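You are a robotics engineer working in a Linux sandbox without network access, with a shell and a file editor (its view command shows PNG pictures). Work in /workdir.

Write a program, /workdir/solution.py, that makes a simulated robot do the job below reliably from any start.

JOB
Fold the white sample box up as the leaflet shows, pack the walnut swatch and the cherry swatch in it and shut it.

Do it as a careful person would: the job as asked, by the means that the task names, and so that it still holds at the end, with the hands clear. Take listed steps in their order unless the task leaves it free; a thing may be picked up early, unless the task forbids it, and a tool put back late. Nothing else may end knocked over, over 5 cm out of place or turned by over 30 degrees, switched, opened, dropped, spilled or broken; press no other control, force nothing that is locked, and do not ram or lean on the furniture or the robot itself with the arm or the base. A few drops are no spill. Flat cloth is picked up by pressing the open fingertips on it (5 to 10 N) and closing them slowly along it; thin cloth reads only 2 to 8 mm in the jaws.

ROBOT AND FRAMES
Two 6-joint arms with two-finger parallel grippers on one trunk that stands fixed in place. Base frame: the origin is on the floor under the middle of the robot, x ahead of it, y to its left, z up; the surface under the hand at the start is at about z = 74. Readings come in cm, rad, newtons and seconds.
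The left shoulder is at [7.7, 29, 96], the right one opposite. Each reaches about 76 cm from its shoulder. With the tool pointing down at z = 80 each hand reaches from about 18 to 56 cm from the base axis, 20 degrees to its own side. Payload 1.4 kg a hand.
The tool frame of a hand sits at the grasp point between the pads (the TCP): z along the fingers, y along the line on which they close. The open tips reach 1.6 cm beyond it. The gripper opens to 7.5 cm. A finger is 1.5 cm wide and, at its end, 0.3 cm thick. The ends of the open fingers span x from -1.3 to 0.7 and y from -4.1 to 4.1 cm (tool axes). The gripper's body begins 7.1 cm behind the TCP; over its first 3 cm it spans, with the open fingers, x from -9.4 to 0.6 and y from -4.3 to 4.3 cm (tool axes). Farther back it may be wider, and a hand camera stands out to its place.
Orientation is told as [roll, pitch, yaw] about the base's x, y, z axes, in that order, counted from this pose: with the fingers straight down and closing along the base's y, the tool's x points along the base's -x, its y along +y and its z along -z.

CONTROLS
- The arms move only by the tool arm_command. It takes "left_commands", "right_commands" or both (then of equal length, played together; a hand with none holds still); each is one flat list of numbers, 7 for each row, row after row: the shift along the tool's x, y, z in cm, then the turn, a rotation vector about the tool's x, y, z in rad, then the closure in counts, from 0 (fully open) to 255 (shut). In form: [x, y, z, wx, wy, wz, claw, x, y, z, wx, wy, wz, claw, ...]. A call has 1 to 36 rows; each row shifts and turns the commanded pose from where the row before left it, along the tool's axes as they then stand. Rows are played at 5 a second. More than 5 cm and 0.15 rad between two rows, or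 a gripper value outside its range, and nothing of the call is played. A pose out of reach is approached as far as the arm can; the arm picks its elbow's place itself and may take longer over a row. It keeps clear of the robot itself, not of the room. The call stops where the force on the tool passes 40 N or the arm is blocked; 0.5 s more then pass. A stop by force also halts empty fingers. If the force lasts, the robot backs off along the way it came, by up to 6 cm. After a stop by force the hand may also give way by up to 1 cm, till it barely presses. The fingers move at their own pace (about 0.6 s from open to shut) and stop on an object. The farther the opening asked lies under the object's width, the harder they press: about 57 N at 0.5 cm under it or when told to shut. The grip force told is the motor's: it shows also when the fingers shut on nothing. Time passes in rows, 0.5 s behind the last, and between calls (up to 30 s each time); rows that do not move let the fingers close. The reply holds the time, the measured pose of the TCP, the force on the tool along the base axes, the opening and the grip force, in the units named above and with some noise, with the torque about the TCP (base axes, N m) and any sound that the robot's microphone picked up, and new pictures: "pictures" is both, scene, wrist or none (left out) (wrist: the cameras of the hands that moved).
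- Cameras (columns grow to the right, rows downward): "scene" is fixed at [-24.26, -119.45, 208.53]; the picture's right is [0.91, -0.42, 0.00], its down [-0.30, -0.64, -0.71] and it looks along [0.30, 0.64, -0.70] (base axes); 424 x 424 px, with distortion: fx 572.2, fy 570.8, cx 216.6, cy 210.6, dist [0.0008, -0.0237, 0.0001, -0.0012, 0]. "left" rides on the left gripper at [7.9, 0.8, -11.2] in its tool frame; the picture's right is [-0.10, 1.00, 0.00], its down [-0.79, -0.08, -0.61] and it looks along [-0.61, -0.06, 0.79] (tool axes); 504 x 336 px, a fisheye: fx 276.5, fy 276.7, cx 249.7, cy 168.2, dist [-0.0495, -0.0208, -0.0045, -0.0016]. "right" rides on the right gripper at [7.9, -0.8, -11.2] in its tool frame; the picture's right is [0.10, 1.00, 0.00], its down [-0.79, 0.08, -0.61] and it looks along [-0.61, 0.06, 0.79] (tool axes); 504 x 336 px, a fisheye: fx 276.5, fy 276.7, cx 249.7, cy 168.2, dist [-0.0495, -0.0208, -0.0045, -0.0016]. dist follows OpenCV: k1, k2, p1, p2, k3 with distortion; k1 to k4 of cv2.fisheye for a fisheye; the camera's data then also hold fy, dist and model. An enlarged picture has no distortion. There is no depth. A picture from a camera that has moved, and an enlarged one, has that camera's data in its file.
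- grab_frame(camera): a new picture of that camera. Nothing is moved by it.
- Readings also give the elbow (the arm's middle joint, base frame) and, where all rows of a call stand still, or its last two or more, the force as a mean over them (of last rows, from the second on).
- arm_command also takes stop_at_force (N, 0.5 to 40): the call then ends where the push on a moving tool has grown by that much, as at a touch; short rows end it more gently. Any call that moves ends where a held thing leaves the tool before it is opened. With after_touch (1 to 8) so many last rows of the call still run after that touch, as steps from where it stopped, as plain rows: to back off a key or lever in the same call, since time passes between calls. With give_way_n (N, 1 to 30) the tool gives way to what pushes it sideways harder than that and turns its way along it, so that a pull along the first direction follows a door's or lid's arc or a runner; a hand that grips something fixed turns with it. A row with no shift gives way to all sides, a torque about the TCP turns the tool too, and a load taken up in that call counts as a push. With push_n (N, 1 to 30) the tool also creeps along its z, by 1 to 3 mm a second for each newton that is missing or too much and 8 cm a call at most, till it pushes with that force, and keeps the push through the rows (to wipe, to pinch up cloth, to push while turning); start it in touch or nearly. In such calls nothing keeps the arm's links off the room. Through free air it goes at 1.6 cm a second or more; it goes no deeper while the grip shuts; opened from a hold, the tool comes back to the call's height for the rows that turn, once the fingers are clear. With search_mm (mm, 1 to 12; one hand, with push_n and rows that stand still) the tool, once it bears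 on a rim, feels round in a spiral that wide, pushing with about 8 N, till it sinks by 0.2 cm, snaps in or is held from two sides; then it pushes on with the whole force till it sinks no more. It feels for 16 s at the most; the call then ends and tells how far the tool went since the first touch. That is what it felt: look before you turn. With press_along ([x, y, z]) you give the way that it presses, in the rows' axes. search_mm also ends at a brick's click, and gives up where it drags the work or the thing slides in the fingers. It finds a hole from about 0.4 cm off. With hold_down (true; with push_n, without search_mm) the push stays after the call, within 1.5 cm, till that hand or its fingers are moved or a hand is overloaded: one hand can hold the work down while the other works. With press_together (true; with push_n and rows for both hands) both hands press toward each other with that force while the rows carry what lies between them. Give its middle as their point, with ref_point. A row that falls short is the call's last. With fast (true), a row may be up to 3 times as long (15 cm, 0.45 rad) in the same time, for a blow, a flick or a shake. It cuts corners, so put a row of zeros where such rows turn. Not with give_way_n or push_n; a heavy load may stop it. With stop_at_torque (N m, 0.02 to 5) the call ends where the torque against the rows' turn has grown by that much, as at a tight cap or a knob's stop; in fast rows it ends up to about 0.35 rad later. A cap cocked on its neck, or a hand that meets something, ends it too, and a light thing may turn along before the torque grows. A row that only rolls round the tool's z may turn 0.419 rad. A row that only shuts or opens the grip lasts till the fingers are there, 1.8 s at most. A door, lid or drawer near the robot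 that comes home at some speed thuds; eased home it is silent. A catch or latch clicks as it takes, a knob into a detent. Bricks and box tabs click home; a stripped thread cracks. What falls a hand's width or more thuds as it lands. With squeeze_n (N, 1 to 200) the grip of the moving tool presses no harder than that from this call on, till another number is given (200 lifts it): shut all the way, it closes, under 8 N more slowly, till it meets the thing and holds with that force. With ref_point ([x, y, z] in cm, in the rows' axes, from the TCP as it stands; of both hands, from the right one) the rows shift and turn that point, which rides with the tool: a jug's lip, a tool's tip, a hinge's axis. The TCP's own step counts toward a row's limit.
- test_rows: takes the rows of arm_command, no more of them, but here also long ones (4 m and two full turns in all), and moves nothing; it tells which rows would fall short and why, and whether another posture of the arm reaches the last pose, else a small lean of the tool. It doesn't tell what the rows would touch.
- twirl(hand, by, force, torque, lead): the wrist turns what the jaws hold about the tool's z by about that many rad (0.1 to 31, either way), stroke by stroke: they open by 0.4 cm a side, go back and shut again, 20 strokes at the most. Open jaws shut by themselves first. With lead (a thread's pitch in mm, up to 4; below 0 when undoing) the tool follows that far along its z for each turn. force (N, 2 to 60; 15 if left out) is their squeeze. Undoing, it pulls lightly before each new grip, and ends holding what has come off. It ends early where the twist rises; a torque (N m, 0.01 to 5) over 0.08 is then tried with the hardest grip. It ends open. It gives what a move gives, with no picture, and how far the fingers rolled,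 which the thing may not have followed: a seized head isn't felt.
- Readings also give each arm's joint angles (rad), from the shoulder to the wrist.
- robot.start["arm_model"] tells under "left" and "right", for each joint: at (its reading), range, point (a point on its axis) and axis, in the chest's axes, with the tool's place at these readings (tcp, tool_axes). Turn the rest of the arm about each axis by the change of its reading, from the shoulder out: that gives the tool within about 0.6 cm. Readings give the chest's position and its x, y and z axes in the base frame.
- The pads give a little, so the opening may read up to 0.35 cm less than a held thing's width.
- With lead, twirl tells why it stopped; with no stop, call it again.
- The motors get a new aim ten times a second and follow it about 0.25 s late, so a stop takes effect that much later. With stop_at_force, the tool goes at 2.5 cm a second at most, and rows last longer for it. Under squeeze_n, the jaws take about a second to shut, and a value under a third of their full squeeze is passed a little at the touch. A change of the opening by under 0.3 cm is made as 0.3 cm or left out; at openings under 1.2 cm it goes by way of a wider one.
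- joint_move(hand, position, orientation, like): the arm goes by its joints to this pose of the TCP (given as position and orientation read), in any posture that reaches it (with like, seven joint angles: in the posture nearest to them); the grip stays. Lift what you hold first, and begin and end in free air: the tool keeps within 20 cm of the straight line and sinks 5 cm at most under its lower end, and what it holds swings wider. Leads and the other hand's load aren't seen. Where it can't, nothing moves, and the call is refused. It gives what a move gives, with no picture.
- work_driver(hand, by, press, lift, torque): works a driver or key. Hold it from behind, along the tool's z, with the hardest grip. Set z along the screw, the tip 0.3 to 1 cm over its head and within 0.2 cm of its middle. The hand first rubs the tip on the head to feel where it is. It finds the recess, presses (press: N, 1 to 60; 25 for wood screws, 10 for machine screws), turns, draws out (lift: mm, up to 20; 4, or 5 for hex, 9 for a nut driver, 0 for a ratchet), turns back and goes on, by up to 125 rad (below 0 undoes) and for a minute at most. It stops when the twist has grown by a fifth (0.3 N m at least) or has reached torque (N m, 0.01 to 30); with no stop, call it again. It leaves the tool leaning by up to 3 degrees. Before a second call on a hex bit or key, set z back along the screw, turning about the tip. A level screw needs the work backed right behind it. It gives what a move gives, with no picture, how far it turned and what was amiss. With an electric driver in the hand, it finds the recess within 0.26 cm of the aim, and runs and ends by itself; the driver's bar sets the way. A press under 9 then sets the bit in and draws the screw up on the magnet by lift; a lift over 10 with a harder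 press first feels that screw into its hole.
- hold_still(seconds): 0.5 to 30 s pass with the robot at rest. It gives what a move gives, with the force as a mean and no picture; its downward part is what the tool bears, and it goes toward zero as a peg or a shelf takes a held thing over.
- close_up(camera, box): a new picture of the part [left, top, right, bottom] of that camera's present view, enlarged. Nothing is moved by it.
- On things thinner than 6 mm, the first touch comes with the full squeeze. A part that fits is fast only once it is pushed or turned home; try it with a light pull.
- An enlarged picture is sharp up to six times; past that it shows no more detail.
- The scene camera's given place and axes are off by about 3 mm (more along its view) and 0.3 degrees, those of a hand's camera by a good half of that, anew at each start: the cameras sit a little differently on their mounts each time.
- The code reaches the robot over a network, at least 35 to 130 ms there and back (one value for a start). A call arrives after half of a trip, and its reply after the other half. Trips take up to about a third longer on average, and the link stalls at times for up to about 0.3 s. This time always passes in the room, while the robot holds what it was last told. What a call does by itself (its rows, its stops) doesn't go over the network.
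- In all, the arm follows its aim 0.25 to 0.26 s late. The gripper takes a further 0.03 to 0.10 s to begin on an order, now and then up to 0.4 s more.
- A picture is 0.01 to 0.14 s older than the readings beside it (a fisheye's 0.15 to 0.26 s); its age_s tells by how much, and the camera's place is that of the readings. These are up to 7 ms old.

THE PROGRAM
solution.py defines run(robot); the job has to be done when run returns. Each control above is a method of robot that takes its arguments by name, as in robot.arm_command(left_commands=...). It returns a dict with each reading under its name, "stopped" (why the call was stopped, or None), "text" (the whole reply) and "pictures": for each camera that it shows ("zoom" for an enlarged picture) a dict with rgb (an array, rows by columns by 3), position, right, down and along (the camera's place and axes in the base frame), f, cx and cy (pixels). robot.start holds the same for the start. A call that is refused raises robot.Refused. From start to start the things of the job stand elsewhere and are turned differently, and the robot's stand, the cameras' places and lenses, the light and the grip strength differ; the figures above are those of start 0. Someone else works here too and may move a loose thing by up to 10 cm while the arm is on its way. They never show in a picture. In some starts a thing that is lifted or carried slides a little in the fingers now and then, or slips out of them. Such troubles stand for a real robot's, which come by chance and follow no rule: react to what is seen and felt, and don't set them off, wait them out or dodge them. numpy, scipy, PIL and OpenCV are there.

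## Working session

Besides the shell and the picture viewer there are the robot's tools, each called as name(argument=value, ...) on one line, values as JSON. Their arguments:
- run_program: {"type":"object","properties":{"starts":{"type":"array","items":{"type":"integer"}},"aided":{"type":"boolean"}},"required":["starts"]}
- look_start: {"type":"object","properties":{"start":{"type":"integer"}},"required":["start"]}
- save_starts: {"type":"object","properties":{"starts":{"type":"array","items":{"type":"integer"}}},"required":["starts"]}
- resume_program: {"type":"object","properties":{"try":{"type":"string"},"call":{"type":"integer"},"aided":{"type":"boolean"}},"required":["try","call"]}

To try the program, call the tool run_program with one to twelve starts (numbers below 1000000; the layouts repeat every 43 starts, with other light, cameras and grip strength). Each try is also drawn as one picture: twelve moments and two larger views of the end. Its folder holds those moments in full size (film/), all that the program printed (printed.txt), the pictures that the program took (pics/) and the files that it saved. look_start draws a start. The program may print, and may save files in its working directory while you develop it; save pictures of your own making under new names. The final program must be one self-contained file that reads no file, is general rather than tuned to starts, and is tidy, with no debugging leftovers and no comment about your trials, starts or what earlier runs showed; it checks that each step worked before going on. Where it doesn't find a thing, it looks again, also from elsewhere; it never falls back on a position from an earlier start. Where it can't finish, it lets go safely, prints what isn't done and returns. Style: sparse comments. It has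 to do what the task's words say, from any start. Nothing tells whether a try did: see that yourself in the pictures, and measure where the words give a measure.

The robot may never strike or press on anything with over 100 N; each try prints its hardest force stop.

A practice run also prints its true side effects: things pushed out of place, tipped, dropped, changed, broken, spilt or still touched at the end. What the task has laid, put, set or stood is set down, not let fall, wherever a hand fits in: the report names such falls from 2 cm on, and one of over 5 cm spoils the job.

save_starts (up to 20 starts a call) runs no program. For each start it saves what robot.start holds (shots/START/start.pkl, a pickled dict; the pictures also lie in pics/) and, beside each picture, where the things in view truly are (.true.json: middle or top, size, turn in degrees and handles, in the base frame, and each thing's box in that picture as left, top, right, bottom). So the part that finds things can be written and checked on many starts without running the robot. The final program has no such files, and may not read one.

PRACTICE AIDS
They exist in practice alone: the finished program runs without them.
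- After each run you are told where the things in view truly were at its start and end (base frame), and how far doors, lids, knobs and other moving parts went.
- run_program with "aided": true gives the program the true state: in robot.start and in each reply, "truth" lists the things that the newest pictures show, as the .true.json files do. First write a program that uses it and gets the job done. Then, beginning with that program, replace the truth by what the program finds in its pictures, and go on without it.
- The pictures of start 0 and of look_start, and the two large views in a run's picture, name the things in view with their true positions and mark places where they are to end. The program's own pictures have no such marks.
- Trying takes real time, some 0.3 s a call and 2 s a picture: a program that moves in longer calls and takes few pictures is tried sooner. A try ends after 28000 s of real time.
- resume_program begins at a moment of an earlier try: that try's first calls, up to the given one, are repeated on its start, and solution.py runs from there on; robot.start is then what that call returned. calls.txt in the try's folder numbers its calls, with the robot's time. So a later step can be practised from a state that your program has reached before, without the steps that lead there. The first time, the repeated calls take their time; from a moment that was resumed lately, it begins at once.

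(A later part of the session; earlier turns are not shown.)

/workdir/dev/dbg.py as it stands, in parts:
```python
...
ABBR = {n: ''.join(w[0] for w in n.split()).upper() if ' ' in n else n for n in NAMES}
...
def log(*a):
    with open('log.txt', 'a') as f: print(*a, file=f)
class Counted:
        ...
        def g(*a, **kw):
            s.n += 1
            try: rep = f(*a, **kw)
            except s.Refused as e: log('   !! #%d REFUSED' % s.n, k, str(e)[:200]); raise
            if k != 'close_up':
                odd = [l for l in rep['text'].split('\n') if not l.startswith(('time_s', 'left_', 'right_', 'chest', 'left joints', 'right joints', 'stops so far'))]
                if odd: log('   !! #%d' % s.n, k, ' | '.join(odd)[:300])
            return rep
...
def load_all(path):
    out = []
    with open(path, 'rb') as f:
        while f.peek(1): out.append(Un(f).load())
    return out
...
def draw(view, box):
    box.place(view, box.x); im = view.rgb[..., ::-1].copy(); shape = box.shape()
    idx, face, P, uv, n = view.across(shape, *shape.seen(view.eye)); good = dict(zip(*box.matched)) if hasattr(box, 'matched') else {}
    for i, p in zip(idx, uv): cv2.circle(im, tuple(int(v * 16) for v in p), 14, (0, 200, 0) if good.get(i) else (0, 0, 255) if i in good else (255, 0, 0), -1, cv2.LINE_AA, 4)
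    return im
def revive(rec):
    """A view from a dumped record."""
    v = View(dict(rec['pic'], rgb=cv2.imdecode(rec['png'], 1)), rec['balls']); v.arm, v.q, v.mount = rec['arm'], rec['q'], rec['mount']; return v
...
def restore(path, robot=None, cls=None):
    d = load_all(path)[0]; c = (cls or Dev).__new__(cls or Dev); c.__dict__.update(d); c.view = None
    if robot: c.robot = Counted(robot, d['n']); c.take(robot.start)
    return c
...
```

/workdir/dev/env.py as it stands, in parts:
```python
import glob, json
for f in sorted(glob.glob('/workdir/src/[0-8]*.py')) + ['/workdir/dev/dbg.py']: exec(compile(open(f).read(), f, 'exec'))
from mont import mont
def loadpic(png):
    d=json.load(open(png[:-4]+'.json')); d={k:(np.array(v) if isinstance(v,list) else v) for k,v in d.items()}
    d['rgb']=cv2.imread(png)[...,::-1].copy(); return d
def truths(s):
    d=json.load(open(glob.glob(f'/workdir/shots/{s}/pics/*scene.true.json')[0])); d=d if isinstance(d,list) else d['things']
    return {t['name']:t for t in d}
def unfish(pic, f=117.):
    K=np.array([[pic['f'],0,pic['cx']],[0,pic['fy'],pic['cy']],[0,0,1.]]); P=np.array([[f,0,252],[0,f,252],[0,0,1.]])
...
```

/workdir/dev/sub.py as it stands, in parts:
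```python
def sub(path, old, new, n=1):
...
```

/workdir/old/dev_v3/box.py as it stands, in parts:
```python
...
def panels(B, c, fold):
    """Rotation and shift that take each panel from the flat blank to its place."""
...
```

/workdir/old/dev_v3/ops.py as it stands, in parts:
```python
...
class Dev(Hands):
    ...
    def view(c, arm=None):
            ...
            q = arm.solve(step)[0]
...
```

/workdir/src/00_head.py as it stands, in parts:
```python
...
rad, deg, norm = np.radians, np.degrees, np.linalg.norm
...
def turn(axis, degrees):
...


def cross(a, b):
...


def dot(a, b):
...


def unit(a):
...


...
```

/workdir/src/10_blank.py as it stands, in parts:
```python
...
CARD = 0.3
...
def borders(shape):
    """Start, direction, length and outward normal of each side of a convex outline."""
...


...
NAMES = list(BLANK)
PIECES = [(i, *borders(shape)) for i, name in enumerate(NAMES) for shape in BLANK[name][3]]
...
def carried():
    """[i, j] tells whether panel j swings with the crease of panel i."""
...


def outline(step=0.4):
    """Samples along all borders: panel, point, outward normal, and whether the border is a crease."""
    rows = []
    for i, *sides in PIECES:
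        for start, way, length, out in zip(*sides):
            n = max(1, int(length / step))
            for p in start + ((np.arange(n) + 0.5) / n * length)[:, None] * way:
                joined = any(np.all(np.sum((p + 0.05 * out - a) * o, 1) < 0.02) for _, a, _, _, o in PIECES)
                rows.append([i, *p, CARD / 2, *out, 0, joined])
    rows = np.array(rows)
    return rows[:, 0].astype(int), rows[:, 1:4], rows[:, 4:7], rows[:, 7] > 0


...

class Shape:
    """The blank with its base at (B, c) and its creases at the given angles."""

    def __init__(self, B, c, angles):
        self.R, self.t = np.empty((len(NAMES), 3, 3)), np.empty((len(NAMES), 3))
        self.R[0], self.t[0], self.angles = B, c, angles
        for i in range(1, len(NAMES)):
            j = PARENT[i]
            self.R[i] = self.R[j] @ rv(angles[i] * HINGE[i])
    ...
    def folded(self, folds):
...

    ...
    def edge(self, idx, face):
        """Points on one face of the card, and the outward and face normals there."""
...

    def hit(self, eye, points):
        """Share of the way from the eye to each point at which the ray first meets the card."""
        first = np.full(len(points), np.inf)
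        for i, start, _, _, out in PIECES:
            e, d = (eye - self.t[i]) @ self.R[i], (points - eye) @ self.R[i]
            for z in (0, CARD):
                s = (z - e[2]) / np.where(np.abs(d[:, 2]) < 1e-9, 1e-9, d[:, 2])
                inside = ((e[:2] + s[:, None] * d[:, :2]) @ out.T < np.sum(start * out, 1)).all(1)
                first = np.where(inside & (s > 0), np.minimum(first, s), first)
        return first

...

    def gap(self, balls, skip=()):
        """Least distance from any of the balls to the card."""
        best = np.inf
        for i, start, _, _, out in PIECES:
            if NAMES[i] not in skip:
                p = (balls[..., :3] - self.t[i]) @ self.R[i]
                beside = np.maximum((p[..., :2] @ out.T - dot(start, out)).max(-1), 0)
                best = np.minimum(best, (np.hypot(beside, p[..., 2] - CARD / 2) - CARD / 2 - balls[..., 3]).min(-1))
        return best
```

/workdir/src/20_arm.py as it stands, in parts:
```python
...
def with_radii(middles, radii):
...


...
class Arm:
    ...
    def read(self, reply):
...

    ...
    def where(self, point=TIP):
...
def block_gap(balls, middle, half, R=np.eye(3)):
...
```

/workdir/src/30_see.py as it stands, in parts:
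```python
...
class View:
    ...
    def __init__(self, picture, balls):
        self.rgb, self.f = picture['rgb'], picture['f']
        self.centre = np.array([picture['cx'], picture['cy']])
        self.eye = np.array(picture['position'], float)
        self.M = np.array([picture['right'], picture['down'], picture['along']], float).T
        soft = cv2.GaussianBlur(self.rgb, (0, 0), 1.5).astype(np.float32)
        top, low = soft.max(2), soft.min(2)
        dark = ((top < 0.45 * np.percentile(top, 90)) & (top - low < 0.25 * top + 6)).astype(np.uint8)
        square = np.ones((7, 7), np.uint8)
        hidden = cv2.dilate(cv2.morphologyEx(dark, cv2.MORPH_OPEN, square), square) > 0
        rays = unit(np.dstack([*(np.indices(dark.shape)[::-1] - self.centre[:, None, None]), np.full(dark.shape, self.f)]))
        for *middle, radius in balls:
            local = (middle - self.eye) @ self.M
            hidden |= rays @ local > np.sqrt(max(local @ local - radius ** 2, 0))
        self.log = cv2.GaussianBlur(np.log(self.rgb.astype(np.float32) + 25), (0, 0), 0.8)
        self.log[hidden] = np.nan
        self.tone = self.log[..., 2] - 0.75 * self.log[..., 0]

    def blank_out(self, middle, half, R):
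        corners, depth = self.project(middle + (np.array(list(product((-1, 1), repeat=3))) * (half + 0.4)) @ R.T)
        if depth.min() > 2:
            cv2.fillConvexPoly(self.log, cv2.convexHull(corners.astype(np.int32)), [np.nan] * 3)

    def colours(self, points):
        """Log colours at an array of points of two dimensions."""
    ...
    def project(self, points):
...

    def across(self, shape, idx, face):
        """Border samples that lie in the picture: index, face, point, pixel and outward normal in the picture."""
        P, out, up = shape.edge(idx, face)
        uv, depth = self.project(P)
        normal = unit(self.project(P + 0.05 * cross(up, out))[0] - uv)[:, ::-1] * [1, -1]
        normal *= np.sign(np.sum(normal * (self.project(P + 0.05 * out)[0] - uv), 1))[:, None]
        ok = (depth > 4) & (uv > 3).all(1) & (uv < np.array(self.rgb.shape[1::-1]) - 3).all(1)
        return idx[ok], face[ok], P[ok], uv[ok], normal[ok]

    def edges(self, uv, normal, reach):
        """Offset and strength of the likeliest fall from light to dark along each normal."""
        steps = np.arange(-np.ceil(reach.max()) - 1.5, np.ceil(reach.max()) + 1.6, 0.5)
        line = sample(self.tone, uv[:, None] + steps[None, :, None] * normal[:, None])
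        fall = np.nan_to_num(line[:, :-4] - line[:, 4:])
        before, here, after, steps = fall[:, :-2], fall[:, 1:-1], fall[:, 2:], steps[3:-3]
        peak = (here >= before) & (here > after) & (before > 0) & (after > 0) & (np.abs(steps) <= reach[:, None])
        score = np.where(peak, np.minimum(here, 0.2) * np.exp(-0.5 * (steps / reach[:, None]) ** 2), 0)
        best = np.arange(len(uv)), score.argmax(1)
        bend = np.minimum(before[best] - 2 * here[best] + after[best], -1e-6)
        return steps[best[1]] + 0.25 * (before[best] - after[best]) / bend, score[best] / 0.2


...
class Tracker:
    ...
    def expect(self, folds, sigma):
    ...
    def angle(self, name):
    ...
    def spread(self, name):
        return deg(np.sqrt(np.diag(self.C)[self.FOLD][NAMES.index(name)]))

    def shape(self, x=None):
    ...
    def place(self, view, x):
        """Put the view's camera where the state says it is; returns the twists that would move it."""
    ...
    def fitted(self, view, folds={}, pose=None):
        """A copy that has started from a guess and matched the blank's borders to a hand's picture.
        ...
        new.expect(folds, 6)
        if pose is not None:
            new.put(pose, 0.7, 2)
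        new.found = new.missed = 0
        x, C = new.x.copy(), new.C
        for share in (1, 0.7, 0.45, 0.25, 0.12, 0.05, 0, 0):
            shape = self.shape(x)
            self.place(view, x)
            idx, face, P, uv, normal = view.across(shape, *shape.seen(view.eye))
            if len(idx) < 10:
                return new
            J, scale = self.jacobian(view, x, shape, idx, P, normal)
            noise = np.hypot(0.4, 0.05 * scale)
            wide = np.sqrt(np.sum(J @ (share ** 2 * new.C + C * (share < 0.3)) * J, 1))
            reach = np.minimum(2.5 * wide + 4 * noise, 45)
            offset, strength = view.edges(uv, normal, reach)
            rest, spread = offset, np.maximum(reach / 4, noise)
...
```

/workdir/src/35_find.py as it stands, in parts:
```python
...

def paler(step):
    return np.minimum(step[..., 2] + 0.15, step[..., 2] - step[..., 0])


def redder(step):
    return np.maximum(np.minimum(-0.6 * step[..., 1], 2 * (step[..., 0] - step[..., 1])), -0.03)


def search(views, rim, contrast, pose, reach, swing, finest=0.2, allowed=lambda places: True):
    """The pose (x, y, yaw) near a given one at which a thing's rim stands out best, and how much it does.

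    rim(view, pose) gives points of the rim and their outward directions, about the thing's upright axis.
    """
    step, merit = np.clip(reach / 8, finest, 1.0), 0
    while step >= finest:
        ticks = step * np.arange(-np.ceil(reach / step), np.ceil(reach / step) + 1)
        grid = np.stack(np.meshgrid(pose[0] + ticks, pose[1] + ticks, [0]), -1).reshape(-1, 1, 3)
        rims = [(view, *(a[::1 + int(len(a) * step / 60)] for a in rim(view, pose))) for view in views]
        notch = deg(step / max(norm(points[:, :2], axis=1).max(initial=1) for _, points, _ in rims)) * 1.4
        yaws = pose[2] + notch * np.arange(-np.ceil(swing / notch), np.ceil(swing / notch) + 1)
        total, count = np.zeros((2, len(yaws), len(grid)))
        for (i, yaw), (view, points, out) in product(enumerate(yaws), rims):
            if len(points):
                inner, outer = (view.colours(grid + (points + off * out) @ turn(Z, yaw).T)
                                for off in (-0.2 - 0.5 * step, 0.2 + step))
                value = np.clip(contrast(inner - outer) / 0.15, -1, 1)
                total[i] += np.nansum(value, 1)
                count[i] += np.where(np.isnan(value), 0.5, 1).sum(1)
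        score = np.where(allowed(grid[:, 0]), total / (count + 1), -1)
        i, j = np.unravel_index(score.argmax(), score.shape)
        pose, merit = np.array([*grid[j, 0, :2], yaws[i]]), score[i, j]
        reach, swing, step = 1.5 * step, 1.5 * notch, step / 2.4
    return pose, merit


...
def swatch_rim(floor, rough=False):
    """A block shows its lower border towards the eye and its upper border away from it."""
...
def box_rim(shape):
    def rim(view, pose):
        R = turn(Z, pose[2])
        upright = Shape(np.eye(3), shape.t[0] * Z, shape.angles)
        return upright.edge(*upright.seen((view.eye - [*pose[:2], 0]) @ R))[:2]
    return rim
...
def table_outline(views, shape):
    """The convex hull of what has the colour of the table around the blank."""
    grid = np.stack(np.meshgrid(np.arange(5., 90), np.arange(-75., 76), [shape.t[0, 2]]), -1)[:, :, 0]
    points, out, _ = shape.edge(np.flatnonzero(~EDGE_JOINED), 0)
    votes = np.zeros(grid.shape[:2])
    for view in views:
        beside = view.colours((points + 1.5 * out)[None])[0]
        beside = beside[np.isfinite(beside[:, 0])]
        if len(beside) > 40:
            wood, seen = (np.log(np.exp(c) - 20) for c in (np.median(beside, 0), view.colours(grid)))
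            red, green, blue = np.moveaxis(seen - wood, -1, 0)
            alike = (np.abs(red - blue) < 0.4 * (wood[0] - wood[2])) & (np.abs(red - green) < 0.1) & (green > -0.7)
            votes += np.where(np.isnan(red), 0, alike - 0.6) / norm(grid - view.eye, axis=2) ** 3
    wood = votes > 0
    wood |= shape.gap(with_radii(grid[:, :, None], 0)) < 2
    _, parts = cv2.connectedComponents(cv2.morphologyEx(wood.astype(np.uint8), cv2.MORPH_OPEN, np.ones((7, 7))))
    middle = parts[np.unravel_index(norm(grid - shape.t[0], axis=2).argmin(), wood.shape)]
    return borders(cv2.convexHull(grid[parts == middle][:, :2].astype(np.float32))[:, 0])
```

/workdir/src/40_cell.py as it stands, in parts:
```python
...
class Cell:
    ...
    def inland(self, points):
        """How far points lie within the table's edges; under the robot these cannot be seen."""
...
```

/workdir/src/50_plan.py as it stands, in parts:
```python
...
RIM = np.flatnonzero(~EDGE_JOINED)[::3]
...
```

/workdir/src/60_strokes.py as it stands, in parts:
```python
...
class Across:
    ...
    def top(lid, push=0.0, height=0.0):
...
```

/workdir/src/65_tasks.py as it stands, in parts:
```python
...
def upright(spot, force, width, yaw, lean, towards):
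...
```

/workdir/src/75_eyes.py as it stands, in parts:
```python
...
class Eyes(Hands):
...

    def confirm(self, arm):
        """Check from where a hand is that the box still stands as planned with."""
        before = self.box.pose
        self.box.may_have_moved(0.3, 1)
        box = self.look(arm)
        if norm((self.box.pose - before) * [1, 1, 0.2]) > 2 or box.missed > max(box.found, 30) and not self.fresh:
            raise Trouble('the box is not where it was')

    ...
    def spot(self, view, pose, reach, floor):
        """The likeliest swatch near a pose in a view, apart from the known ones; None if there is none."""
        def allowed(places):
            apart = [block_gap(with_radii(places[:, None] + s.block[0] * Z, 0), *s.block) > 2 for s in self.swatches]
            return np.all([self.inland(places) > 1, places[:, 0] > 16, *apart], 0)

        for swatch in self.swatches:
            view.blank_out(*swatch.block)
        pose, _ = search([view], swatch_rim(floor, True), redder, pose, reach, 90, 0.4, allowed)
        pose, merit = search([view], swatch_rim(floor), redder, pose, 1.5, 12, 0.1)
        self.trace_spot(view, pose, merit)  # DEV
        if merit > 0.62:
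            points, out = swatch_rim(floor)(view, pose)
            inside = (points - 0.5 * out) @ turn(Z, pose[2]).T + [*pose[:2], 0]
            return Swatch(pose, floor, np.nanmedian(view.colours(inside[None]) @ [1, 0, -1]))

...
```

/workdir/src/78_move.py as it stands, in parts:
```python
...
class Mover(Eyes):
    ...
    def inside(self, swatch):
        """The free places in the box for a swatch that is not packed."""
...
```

View /workdir/view/a.png

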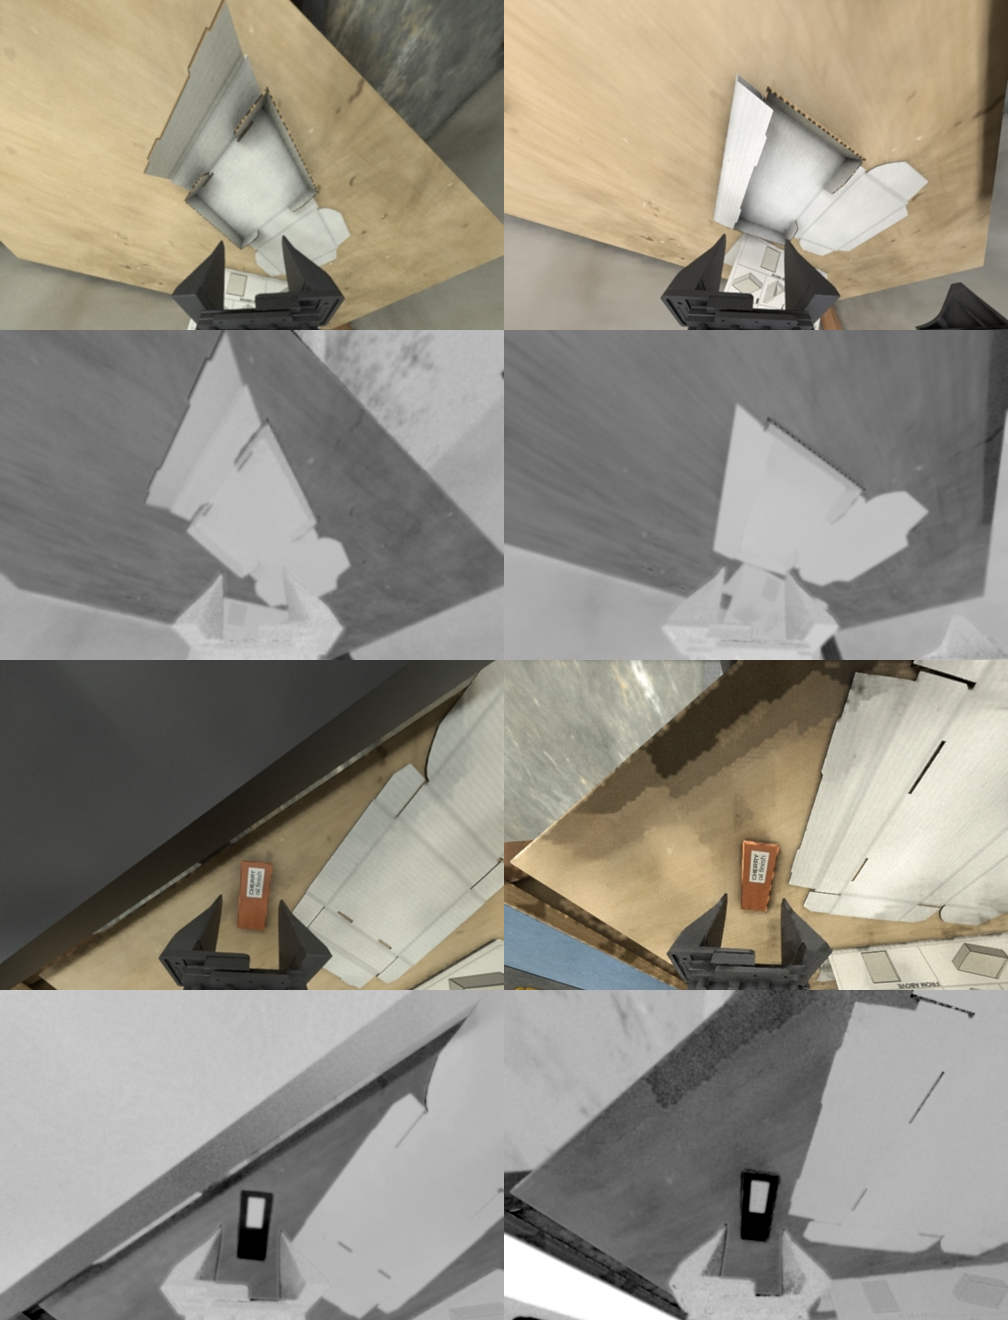

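```bash
cd /workdir; export OMP_NUM_THREADS=1 OPENBLAS_NUM_THREADS=1; mkdir -p old/src_v4 && cp src/* old/src_v4/; cat dev/sub.py; python3 - <<'EOF'
exec(open('dev/sub.py').read())
import re
p='src/10_blank.py'
s=open(p).read()
a=s.index('def outline('); b=s.index('class Shape')
s=s[:a]+'''def joined(points):
    return np.any([(points @ out.T - dot(start, out) < 0.02).all(1) for _, start, _, _, out in PIECES], 0)


def outline(step=0.4):
    """Samples along all borders: panel, point, outward normal, and whether the border is a crease."""
    rows = []
    for i, *sides in PIECES:
        for start, way, length, out in zip(*sides):
            n = max(1, int(length / step))
            points = start + ((np.arange(n) + 0.5) / n * length)[:, None] * way
            rows += [[i, *p, CARD / 2, *out, 0, crease] for p, crease in zip(points, joined(points + 0.05 * out))]
    rows = np.array(rows)
    return rows[:, 0].astype(int), rows[:, 1:4], rows[:, 4:7], rows[:, 7] > 0


def prism(i, start, way, length, out):
    """The planes that bound a piece, and which of them are cut edges."""
    cut = ~joined(start + way * length[:, None] / 2 + 0.05 * out)
    return i, np.vstack([np.pad(out, ((0, 0), (0, 1))), Z, -Z]), np.r_[dot(start, out), CARD, 0], np.r_[cut, False, False]


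CARRIED, PRISMS = carried(), [prism(*piece) for piece in PIECES]
EDGE_PANEL, EDGE_POINT, EDGE_OUT, EDGE_JOINED = outline()
EVERY = np.ones(len(NAMES), bool)


'''+s[b:]
a=s.index('    def hit('); b=s.index('    def gap(')
s=s[:a]+'''    def cast(self, eye, rays, panels=EVERY, behind=(np.inf, False)):
        """How far each ray runs till it meets one of these panels, and whether it meets a cut edge there."""
        first, cut = (np.full(len(rays), value) for value in behind)
        for i, normals, offsets, cuts in PRISMS:
            if panels[i]:
                normals = normals @ self.R[i].T
                speed = normals @ rays.T
                reach = (offsets - normals @ (eye - self.t[i]))[:, None] / (speed + 1e-12)
                enter = np.where(speed < 0, reach, 0)
                last = enter.max(0)
                met = np.flatnonzero((last < np.where(speed < 0, first, reach).min(0)) & (last > 0))
                first[met], cut[met] = last[met], cuts[enter[:, met].argmax(0)]
        return first, cut

    def seen(self, eye, blur=0.006):
        """Border samples that show white card against wood or a cut edge: index, face, and the way to the brown side."""
        idx, face = np.tile(np.arange(len(EDGE_POINT)), 2), np.repeat([1, -1], len(EDGE_POINT))
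        P, out, up = self.edge(idx, face)
        ray, distance = unit(P - eye), norm(P - eye, axis=1)
        across = unit(cross(ray, cross(up, out)))
        (a, cut_a), (b, cut_b) = (self.cast(eye, ray + side * blur * across) for side in (1, -1))
        white_a, white_b = np.isfinite(a) & ~cut_a, np.isfinite(b) & ~cut_b
        across *= np.where(white_a, -1, 1)[:, None]
        bare = (face * dot(ray, up) < 0) | (dot(ray, out) < -0.2) & (face * dot(across, up) < 0) & ~EDGE_JOINED[idx]
        keep = bare & (white_a != white_b) & (np.minimum(a, b) > distance - 0.8)
        return idx[keep], face[keep], across[keep]

'''+s[b:]
s=s.replace("first, cut = (np.full(len(rays), value) for value in behind)","first, cut = (np.broadcast_to(value, len(rays)).copy() for value in behind)")
open(p,'w').write(s)

p='src/30_see.py'
sub(p,'''        square = np.ones((7, 7), np.uint8)
        hidden = cv2.dilate(cv2.morphologyEx(dark, cv2.MORPH_OPEN, square), square) > 0
        rays = unit(np.dstack([*(np.indices(dark.shape)[::-1] - self.centre[:, None, None]), np.full(dark.shape, self.f)]))
        for *middle, radius in balls:
            local = (middle - self.eye) @ self.M
            hidden |= rays @ local > np.sqrt(max(local @ local - radius ** 2, 0))
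        self.log = cv2.GaussianBlur(np.log(self.rgb.astype(np.float32) + 25), (0, 0), 0.8)
        self.log[hidden] = np.nan
        self.tone = self.log[..., 2] - 0.75 * self.log[..., 0]
''','''        square = np.ones((7, 7), np.uint8)
        dark = cv2.morphologyEx(dark, cv2.MORPH_OPEN, square)
        self.rays = unit(np.dstack([*(np.indices(top.shape)[::-1] - self.centre[:, None, None]), np.full(top.shape, self.f)]))
        for *middle, radius in balls:
            local = (middle - self.eye) @ self.M
            dark |= self.rays @ local > np.sqrt(max(local @ local - radius ** 2, 0))
        parts = cv2.connectedComponents(np.pad(cv2.dilate(dark, square), 1, constant_values=1))[1]
        self.log = cv2.GaussianBlur(np.log(self.rgb.astype(np.float32) + 8), (0, 0), 0.7)
        self.log[parts[1:-1, 1:-1] == parts[0, 0]] = np.nan

    @property
    def tone(self):
        """High on white card however it is lit, low on wood and on the card's cut edges."""
        return self.log[..., 2] - self.log[..., 0]
''')
a=open(p).read(); i=a.index('    def across('); j=a.index('    def edges(')
a=a[:i]+'''    def borders(self, shape):
        """Border samples that show in the picture: index, point, pixel and the normal towards the brown side."""
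        idx, face, brown = shape.seen(self.eye, 0.7 / self.f)
        P, out, up = shape.edge(idx, face)
        uv, depth = self.project(P)
        normal = unit(self.project(P + 0.05 * cross(up, out))[0] - uv)[:, ::-1] * [1, -1]
        normal *= np.sign(dot(normal, self.project(P + 0.05 * brown)[0] - uv))[:, None]
        ok = (depth > 4) & (uv > 3).all(1) & (uv < np.array(self.rgb.shape[1::-1]) - 3).all(1)
        return idx[ok], P[ok], uv[ok], normal[ok]

'''+a[j:]
a=a.replace("idx, face, P, uv, normal = view.across(shape, *shape.seen(view.eye))","idx, P, uv, normal = view.borders(shape)")
a=a.replace("np.sqrt(np.diag(self.C)[self.FOLD][NAMES.index(name)])","np.sqrt(abs(np.diag(self.C)[self.FOLD][NAMES.index(name)]))")
open(p,'w').write(a)

p='src/35_find.py'
sub(p,"return upright.edge(*upright.seen((view.eye - [*pose[:2], 0]) @ R))[:2]","idx, face, _ = upright.seen((view.eye - [*pose[:2], 0]) @ R, 0.02)\n        return upright.edge(idx, face)[:2]")
sub(p,"wood, seen = (np.log(np.exp(c) - 20) for c in (np.median(beside, 0), view.colours(grid)))\n            red, green, blue = np.moveaxis(seen - wood, -1, 0)","wood = np.median(beside, 0)\n            red, green, blue = np.moveaxis(view.colours(grid) - wood, -1, 0)")
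sub('dev/dbg.py',"idx, face, P, uv, n = view.across(shape, *shape.seen(view.eye)); good = dict(zip(*box.matched)) if hasattr(box, 'matched') else {}\n    for i, p in zip(idx, uv): cv2.circle(im, tuple(int(v * 16) for v in p), 14, (0, 200, 0) if good.get(i) else (0, 0, 255) if i in good else (255, 0, 0), -1, cv2.LINE_AA, 4)",
"idx, P, uv, n = view.borders(shape); off, st = view.edges(uv, n, np.full(len(uv), 2.0))\n    for p, s in zip(uv, st): cv2.circle(im, tuple(int(v * 16) for v in p), 14, (0, 200, 0) if s > 0.25 else (0, 0, 255), -1, cv2.LINE_AA, 4)")
EOF
cat dev/p3.py; python3 - <<'EOF'
exec(open('dev/env.py').read())
# colours of swatches against the wood
for run in ('064_start11','064_start4','064_start1','064_start2'):
    for r in load_all('runs/%s/looks.pkl'%run)[:9]:
        v=revive(r); b=r.get('got',r['box']); out=[]
        for k,t in r['truth'].items():
            if 'swatch' in k:
                pts,o=swatch_rim(74)(v,np.array([*t['centre'][:2],t['yaw']])); R=turn(Z,t['yaw']); c=[*t['centre'][:2],0]
                pose,m=search([v],swatch_rim(74),lambda s:2*(s[...,0]-s[...,1]),np.array([*t['centre'][:2],t['yaw']]),2,12,0.1); R=turn(Z,pose[2]); c=[*pose[:2],0]
                d=(v.colours(((pts-.4*o)@R.T+c)[None])-v.colours(((pts+.5*o)@R.T+c)[None]))[0]
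                if np.isfinite(d).mean()>.5: d=np.nanmedian(d,0); out.append('%s m%.2f G%.2f R-G %.2f G-B %.2f'%(k[:3],m,d[1],d[0]-d[1],d[1]-d[2]))
        if out: print(run[4:],r['n'],out)
EOF
```

```text
def sub(path, old, new, n=1):
    path = '/workdir/' + path; s = open(path).read(); assert s.count(old) == n, (path, old, s.count(old)); open(path, 'w').write(s.replace(old, new))
exec(open('dev/env.py').read())
import warnings; warnings.simplefilter('ignore')
for s in (1,3,9,14,34,38):
    views,scene=pickle.load(open(f'runs/063_start{s}/survey.pkl','rb')); T=truths(s)
    tr=[np.array([*T[n]['centre'][:2],T[n]['yaw']]) for n in ('walnut swatch','cherry swatch')]
    for i in (2,3,6,7):
        v=View(views[i][1],[]); got=[]; out=''
        for k in range(3):
            p,m=search([v],swatch_rim(74,True),redder,np.array([42,-12,0.]),32,90,0.4,lambda g:np.all([norm(g[:,:2]-q[:2],axis=1)>6 for q in got]+[g[:,0]>17,g[:,1]>-42],0))
            p,m=search([v],swatch_rim(74),redder,p,1.5,12,0.15); got.append(p)
            j=np.argmin([norm(p[:2]-t[:2]) for t in tr]); out+=' | %s m%.2f d%4.1f a%4.0f'%('wc'[j],m,norm(p[:2]-tr[j][:2]),(p[2]-tr[j][2]+90)%180-90)
        print(s,views[i][0][0],i,out)
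start11 2 ['wal m0.95 G-0.67 R-G 0.14 G-B 0.05', 'che m0.77 G-0.29 R-G 0.17 G-B 0.13']
start11 4 ['wal m0.41 G-0.30 R-G 0.05 G-B -0.01', 'che m0.34 G-0.08 R-G 0.04 G-B 0.01']
start11 7 ['wal m0.77 G-0.57 R-G 0.11 G-B 0.02', 'che m0.84 G-0.25 R-G 0.15 G-B 0.11']
start11 13 ['wal m0.96 G-0.60 R-G 0.14 G-B -0.02']
start11 31 ['wal m0.97 G-0.64 R-G 0.17 G-B -0.00', 'che m0.73 G-0.46 R-G 0.24 G-B 0.15']
start11 33 ['che m0.97 G-0.36 R-G 0.29 G-B 0.15']
start11 48 ['wal m0.85 G-0.66 R-G 0.14 G-B 0.05', 'che m0.97 G-0.26 R-G 0.29 G-B 0.16']
start11 51 ['wal m0.62 G-0.62 R-G 0.08 G-B 0.05', 'che m0.74 G-0.56 R-G 0.15 G-B 0.09']
start4 2 ['wal m0.84 G-0.61 R-G 0.13 G-B -0.04', 'che m0.87 G-0.29 R-G 0.12 G-B 0.10']
start4 4 ['wal m0.45 G-0.48 R-G 0.06 G-B -0.02', 'che m0.56 G-0.15 R-G 0.07 G-B 0.05']
start4 7 ['wal m0.83 G-0.59 R-G 0.11 G-B -0.02', 'che m0.97 G-0.29 R-G 0.18 G-B 0.12']
start4 10 ['che m0.93 G-0.41 R-G 0.28 G-B 0.18']
start4 13 ['wal m0.97 G-0.56 R-G 0.13 G-B -0.05', 'che m0.84 G-0.31 R-G 0.18 G-B 0.15']
start4 25 ['wal m0.97 G-0.60 R-G 0.13 G-B -0.02', 'che m0.97 G-0.45 R-G 0.20 G-B 0.12']
start4 27 ['che m0.97 G-0.39 R-G 0.27 G-B 0.13']
start4 36 ['che m0.97 G-0.20 R-G 0.21 G-B 0.11']
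start4 38 ['che m0.97 G-0.34 R-G 0.30 G-B 0.14']
start1 2 ['wal m0.59 G-0.94 R-G 0.12 G-B 0.10', 'che m0.97 G-0.33 R-G 0.23 G-B 0.17']
start1 4 ['wal m0.86 G-0.65 R-G 0.15 G-B -0.04', 'che m0.97 G-0.46 R-G 0.22 G-B 0.13']
start1 7 ['che m0.97 G-0.13 R-G 0.29 G-B 0.10']
start1 10 ['wal m0.92 G-0.56 R-G 0.11 G-B -0.02']
start1 12 ['wal m0.97 G-0.51 R-G 0.12 G-B -0.05', 'che m0.97 G-0.41 R-G 0.33 G-B 0.19']
start1 28 ['wal m0.97 G-0.55 R-G 0.15 G-B -0.05', 'che m0.84 G-0.60 R-G 0.31 G-B 0.24']
start1 30 ['wal m0.52 G-0.47 R-G 0.08 G-B 0.04', 'che m0.97 G-0.10 R-G 0.27 G-B 0.08']
start1 32 ['che m0.97 G-0.07 R-G 0.22 G-B 0.08']
start1 34 ['wal m0.77 G-0.82 R-G 0.08 G-B 0.08']
start2 2 ['wal m0.97 G-0.46 R-G 0.14 G-B 0.00', 'che m0.96 G-0.31 R-G 0.20 G-B 0.13']
start2 4 ['wal m0.58 G-0.31 R-G 0.10 G-B -0.03', 'che m0.92 G-0.28 R-G 0.14 G-B 0.06']
start2 10 ['wal m0.81 G-0.42 R-G 0.10 G-B 0.03', 'che m0.97 G-0.10 R-G 0.22 G-B 0.07']
start2 12 ['wal m0.95 G-0.45 R-G 0.15 G-B 0.01', 'che m0.74 G-0.39 R-G 0.21 G-B 0.14']
start2 25 ['wal m0.96 G-0.53 R-G 0.16 G-B 0.02', 'che m0.88 G-0.46 R-G 0.26 G-B 0.11']
start2 27 ['che m0.97 G-0.22 R-G 0.27 G-B 0.12']
start2 43 ['wal m0.77 G-0.60 R-G 0.14 G-B 0.04', 'che m0.97 G-0.11 R-G 0.27 G-B 0.17']
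start2 45 ['wal m0.86 G-0.44 R-G 0.14 G-B 0.03', 'che m0.97 G-0.02 R-G 0.22 G-B 0.11']
```

```bash
cd /workdir; export OMP_NUM_THREADS=1 OPENBLAS_NUM_THREADS=1; python3 - <<'EOF'
exec(open('dev/sub.py').read())
p='src/35_find.py'
sub(p,'''def paler(step):
    return np.minimum(step[..., 2] + 0.15, step[..., 2] - step[..., 0])


def redder(step):
    return np.maximum(np.minimum(-0.6 * step[..., 1], 2 * (step[..., 0] - step[..., 1])), -0.03)
''','''def paler(inner, outer):
    step = inner - outer
    return np.minimum(step[..., 2] + 0.15, step[..., 2] - step[..., 0])


def redder_than(wood):
    red = np.array([2, -2, 0], np.float32)
    return lambda inner, outer: np.maximum(inner @ red - np.maximum(outer @ red, wood @ red), -0.03)
''')
sub(p,"contrast(inner - outer)","contrast(inner, outer)")
s=open(p).read()
s+='''def likeliest(misfit, guesses, limits, random):
    """The angles that best explain the pictures, and by how much they beat any that are clearly different."""
    tried = {}

    def cost(angles):
        if (key := tuple(np.clip(angles, *limits).round(1))) not in tried:
            off = np.minimum(np.abs(guesses - key) / 30, 1).sum(1) * 0.3 + 0.1 * (np.arange(len(guesses)) > 0)
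            tried[key] = misfit(key) + off.min()
        return tried[key]

    def leaders(count, apart):
        found = []
        for key in sorted(tried, key=tried.get):
            if len(found) < count and all(np.abs(np.subtract(key, other)).max() > apart for other in found):
                found.append(key)
        return np.array(found)

    n = len(limits[0])
    for angles in [*guesses, *random.uniform(*limits, (40 * n * n, n))]:
        cost(angles)
    ways = [*np.eye(n), *np.diff(np.eye(n), axis=0)]
    for count, step, steps in ((6, 6, 3), (4, 4, 3), (1, 3, 40), (3, 1.5, 2)):
        for angles in leaders(count, 12):
            for way in ways + ways[:n]:
                angles = min((angles + k * step * way for k in range(-steps, steps + 1)), key=cost).clip(*limits)
    best, second = leaders(2, 20)
    return best, cost(second) - cost(best)


'''
open(p,'w').write(s)

p='src/75_eyes.py'
sub(p,'''    def confirm(self, arm):''','''    def wood(self, view):
        """The table's colour in a view."""
        grid = np.stack(np.meshgrid(np.arange(18., 80, 2), np.arange(-50., 50, 2), [self.table]), -1).reshape(-1, 3)
        colours = view.colours(grid[None, self.inland(grid) > 2])[0]
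        tone = colours[:, 2] - colours[:, 0]
        return np.nanmedian(colours[tone <= np.nanpercentile(tone, 40)], 0)

    def misfit(self, view, names, limits):
        """A function that tells how many square cm of a view contradict given angles of these creases."""
        shape, moving = self.box.shape(), CARRIED[[NAMES.index(name) for name in names]].any(0)
        rim = np.flatnonzero(moving[EDGE_PANEL])[::4]
        swept = np.vstack([shape.folded(dict(zip(names, angles))).edge(rim, 0 * rim)[0]
                           for angles in self.random.uniform(*limits, (60, len(names)))])
        tone, within = view.tone, np.zeros(view.rgb.shape[:2], np.uint8)
        cv2.fillConvexPoly(within, cv2.convexHull(view.project(swept)[0].clip(-999, 1999).astype(np.int32)), 1)
        pixels = np.argwhere(cv2.dilate(within, np.ones((9, 9))) & np.isfinite(tone))
        chosen = tuple(self.random.permutation(pixels)[:9000].T)
        rays, middle = view.rays[chosen] @ view.M.T, swept.mean(0)
        area = (view.project(middle)[1] / view.f) ** 2 * max(len(pixels) / 9000, 1)
        faces = view.colours(shape.edge(RIM, 0 * RIM)[0][None] * 0.8 + 0.2 * shape.t[0])[0]
        card, wood = np.nanpercentile(faces[:, 2] - faces[:, 0], 60), self.wood(view) @ [-1, 0, 1]
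        brown = np.clip(1.6 * (card - tone[chosen]) / max(card - wood, 0.15) - 0.2, 0, 1)
        ground = view.eye + rays * ((self.table - view.eye[2]) / np.minimum(rays[:, 2], -0.01))[:, None]
        leaflet = block_gap(with_radii(np.linspace(ground, (ground + view.eye) / 2, 8, axis=1), 0), *self.things['leaflet'])
        bare = (1 - brown) * (self.inland(ground) > 1) * (ground[:, 0] > 19) * (leaflet > 1.5)
        still = shape.cast(view.eye, rays, ~moving)

        def misfit(angles):
            first, cut = shape.folded(dict(zip(names, angles))).cast(view.eye, rays, moving, still)
            return area * np.where(np.isinf(first), bare, np.abs(cut - brown)).sum()
        return misfit

    def confirm(self, arm):''')
sub(p,'''        pose, _ = search([view], swatch_rim(floor, True), redder, pose''','''        wood = self.wood(view)
        pose, _ = search([view], swatch_rim(floor, True), redder_than(wood), pose''')
sub(p,"swatch_rim(floor), redder, pose","swatch_rim(floor), redder_than(wood), pose")
sub(p,"np.nanmedian(view.colours(inside[None]) @ [1, 0, -1])","np.nanmedian((view.colours(inside[None]) - wood) @ [1, 0, -1])")
EOF
cat > dev/q1.py <<'EOF'
exec(open('dev/env.py').read())
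import warnings; warnings.simplefilter('ignore')
def lim(n): return (-50,112) if 'ear' in n else (0,120) if n=='inner' else (0,105)
for run in sys.argv[1:]:
    c=restore(sorted(glob.glob('runs/%s/st/*'%run))[0])
    for r in load_all('runs/%s/looks.pkl'%run):
        G=r.get('guesses')
        if not G or not G[0]: continue
        names=list(G[0]); T=[r['T'].get(n,0) for n in names]; v=revive(r); t0=time.time()
        c.box=r['box']; c.box.expect({k:a for k,a in r['T'].items() if k not in names},2)
        b=c.box.fitted(v,G[0]); c.box=b; b.place(v,b.x); L=np.array([lim(n) for n in names],float).T
        best,margin=likeliest(c.misfit(v,names,L),np.array([[g[n] for n in names] for g in G]),L,c.random)
        f=b.fitted(v,dict(zip(names,best)))
        got=np.array([f.angle(n) for n in names])
        print(run[4:],r['n'],ABBR[names[0]],np.round(T).astype(int),best.round().astype(int),got.round().astype(int),'m%.1f'%margin,'%d/%d'%(f.found,f.missed),'%.0fs'%(time.time()-t0),'BAD' if np.abs(got-T).max()>10 else '',flush=True)
EOF
(python3 - 064_start4 < dev/q1.py > /tmp/q4.txt 2>&1 &) ; python3 - 064_start11 < dev/q1.py 2>&1 | cut -c8-; sleep 20; cut -c7- /tmp/q4.txt
```

```text
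 57 inner [10] [9] [9] m5.3 228/55 1s 
 59 inner [10] [8] [9] m6.8 338/53 0s 
 106 FS [14] [14] [12] m19.1 167/121 0s 
 108 FS [14] [14] [14] m8.6 255/115 0s 
 139 FS [ 82 -17 -17] [ 81 -20 -16] [ 81 -21 -17] m0.2 135/88 2s 
 142 FS [ 82 -17 -17] [ 83 -13 -18] [ 82 -16 -19] m0.4 252/67 2s 
 151 NS [13] [19] [16] m0.7 164/79 0s 
 154 NS [13] [14] [15] m0.9 272/62 0s 
 183 NS [68  0 -1] [72  1 -6] [70  0 -6] m0.2 151/32 3s 
 211 NS [ 87 -37 -37] [85 -5  0] [87 -7 -1] m0.0 164/69 2s BAD
 214 NS [ 87 -37 -37] [ 88 -26 -24] [ 88 -26 -24] m0.1 285/34 3s BAD
 239 NBE [85 88] [-14  88] [-15  88] m0.0 280/52 2s BAD
 242 NBE [85 88] [-44  89] [-44  88] m0.3 266/23 3s BAD
 264 FFE [89 83] [92 84] [91 82] m0.1 205/73 1s 
 267 FFE [89 83] [93 84] [93 83] m6.1 293/51 1s 
 326 FBE [91 83] [ 0 87] [ 1 84] m0.2 135/58 1s BAD
 329 FBE [91 83] [88 85] [89 84] m6.5 265/49 3s 
 353 NFE [89 88] [94 90] [94 89] m0.0 272/25 1s 
 356 NFE [89 88] [91 90] [90 89] m0.3 301/35 3s 
 394 NFE [90 88] [11 98] [ 13 104] m5.9 5/358 1s BAD
 398 NFE [90 88] [91 89] [90 89] m0.2 314/60 3s 
 421 NFE [90 82] [ 4 91] [ 7 83] m1.2 98/176 2s BAD
 424 NFE [90 82] [93 84] [92 83] m0.1 358/75 1s 
 449 NFE [90 88] [-10 -25] [ -8 -26] m7.2 41/254 1s BAD
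 452 NFE [90 88] [93 88] [92 88] m1.7 406/103 1s 
 479 NFE [90 88] [ -7 -46] [ -5 -49] m8.9 75/242 1s BAD
 482 NFE [90 88] [-47  90] [-47  89] m0.2 279/47 1s BAD
 504 front [47 37 15] [48 49  2] [47 49  3] m0.6 333/60 2s BAD
 529 front [50 51 15] [52 42 24] [51 43 25] m2.3 428/96 3s 
 559 front [49 20 12] [83 60 46] [80 60 46] m0.1 95/132 5s BAD
 566 front [43 19 11] [27  0  0] [29  1  1] m10.3 166/252 6s BAD
 585 front [38 19 11] [14  4 50] [14  3 49] m0.2 285/39 5s BAD
 587 front [38 19 11] [32 32  5] [34 31  4] m0.0 343/59 4s BAD
 610 front [39 19 11] [11  6 51] [11  5 50] m0.1 286/39 4s BAD
 612 front [39 19 11] [35  1 34] [37  0 33] m0.1 349/52 4s BAD
 631 front [38 19 11] [13  2 54] [13  1 53] m0.1 282/43 3s BAD
 633 front [38 19 11] [32 15 22] [35 14 21] m0.2 343/56 2s 
 654 front [38 19 11] [14  0 54] [14 -1 53] m0.3 282/40 4s BAD
 656 front [38 19 11] [33  6 30] [36  5 29] m0.1 346/52 3s BAD
 667 front [38 19 11] [47 13  8] [47 12  7] m3.3 323/33 6s 
 669 front [38 19 11] [33 17 20] [35 16 18] m0.2 344/57 4s 
 81 inner [12] [10] [10] m12.1 229/38 0s 
 83 inner [12] [9] [10] m3.0 287/71 0s 
 92 FS [16] [14] [12] m17.5 188/115 0s 
 94 FS [16] [24] [20] m0.4 245/118 0s 
 123 FS [ 86 -37 -37] [ 83 -38 -36] [ 84 -39 -38] m0.2 204/90 2s 
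 126 FS [ 86 -37 -37] [ 86 -16 -38] [ 85 -17 -38] m0.7 241/62 3s BAD
 187 NS [0] [14] [11] m1.7 178/25 1s BAD
 190 NS [0] [5] [5] m4.5 262/33 1s 
 199 NS [14] [16] [15] m3.1 181/28 0s 
 201 NS [14] [15] [16] m6.5 265/25 0s 
 232 NS [14  0  0] [18  2  0] [16  1  0] m0.8 146/97 2s 
 235 NS [14  0  0] [15 47  4] [14 46  3] m0.4 381/17 2s BAD
 262 NS [15  0  0] [18  0  0] [17  1  0] m0.5 157/95 2s 
 265 NS [15  0  0] [14 47  2] [14 46  2] m0.3 373/30 3s BAD
 294 NS [ 81 -10 -10] [83  0 -2] [ 81  -1 -11] m0.1 156/56 4s 
 319 FBE [92 86] [ 3 87] [ 3 86] m0.2 177/35 3s BAD
 322 FBE [92 86] [91 86] [91 86] m4.0 326/31 3s 
 343 NFE [87 81] [-31  84] [-31  82] m0.2 200/11 3s BAD
 346 NFE [87 81] [89 84] [90 83] m0.5 275/16 2s 
 371 FFE [85 87] [ 0 88] [-1 87] m0.7 199/80 2s BAD
 374 FFE [85 87] [85 88] [85 87] m2.2 351/27 1s 
 420 NBE [89 82] [90 85] [89 83] m2.6 242/18 1s 
 423 NBE [89 82] [88 87] [89 84] m5.0 279/40 1s 
 445 front [47 35 19] [47 40 15] [47 41 16] m4.2 383/90 2s 
 448 front [47 35 19] [47 46  8] [46 47  9] m3.1 455/97 5s BAD
 473 front [58 52 63] [59 70 45] [59 70 45] m0.2 143/6 4s BAD
 476 front [51 52 61] [54 38 80] [53 38 79] m0.6 299/64 4s BAD
 501 front [16 54 62] [44 87 28] [38 88 28] m0.4 245/122 3s BAD
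 528 front [16 54 62] [22 44 68] [22 44 68] m0.2 281/49 4s BAD
 531 front [16 54 62] [ 10  68 108] [  7  63 108] m0.2 358/79 4s BAD
 557 front [16 54 62] [42 68 47] [40 68 48] m0.0 237/85 4s BAD
 560 front [16 54 62] [22 51 23] [20 51 24] m0.4 393/110 4s BAD
 586 front [17 54 62] [41 64 51] [39 65 51] m0.3 232/90 3s BAD
 589 front [17 54 62] [ 21  59 113] [ 17  56 113] m0.1 374/107 6s BAD
 613 front [14 54 62] [14 61 96] [10 58 95] m0.2 299/57 4s BAD
 616 front [14 54 62] [20 22 57] [19 23 58] m0.4 395/101 6s BAD
 640 front [14 54 62] [16 53 96] [12 52 95] m0.0 273/66 6s BAD
 643 front [14 54 62] [ 18  60 120] [ 17  54 118] m0.7 237/37 4s BAD
```

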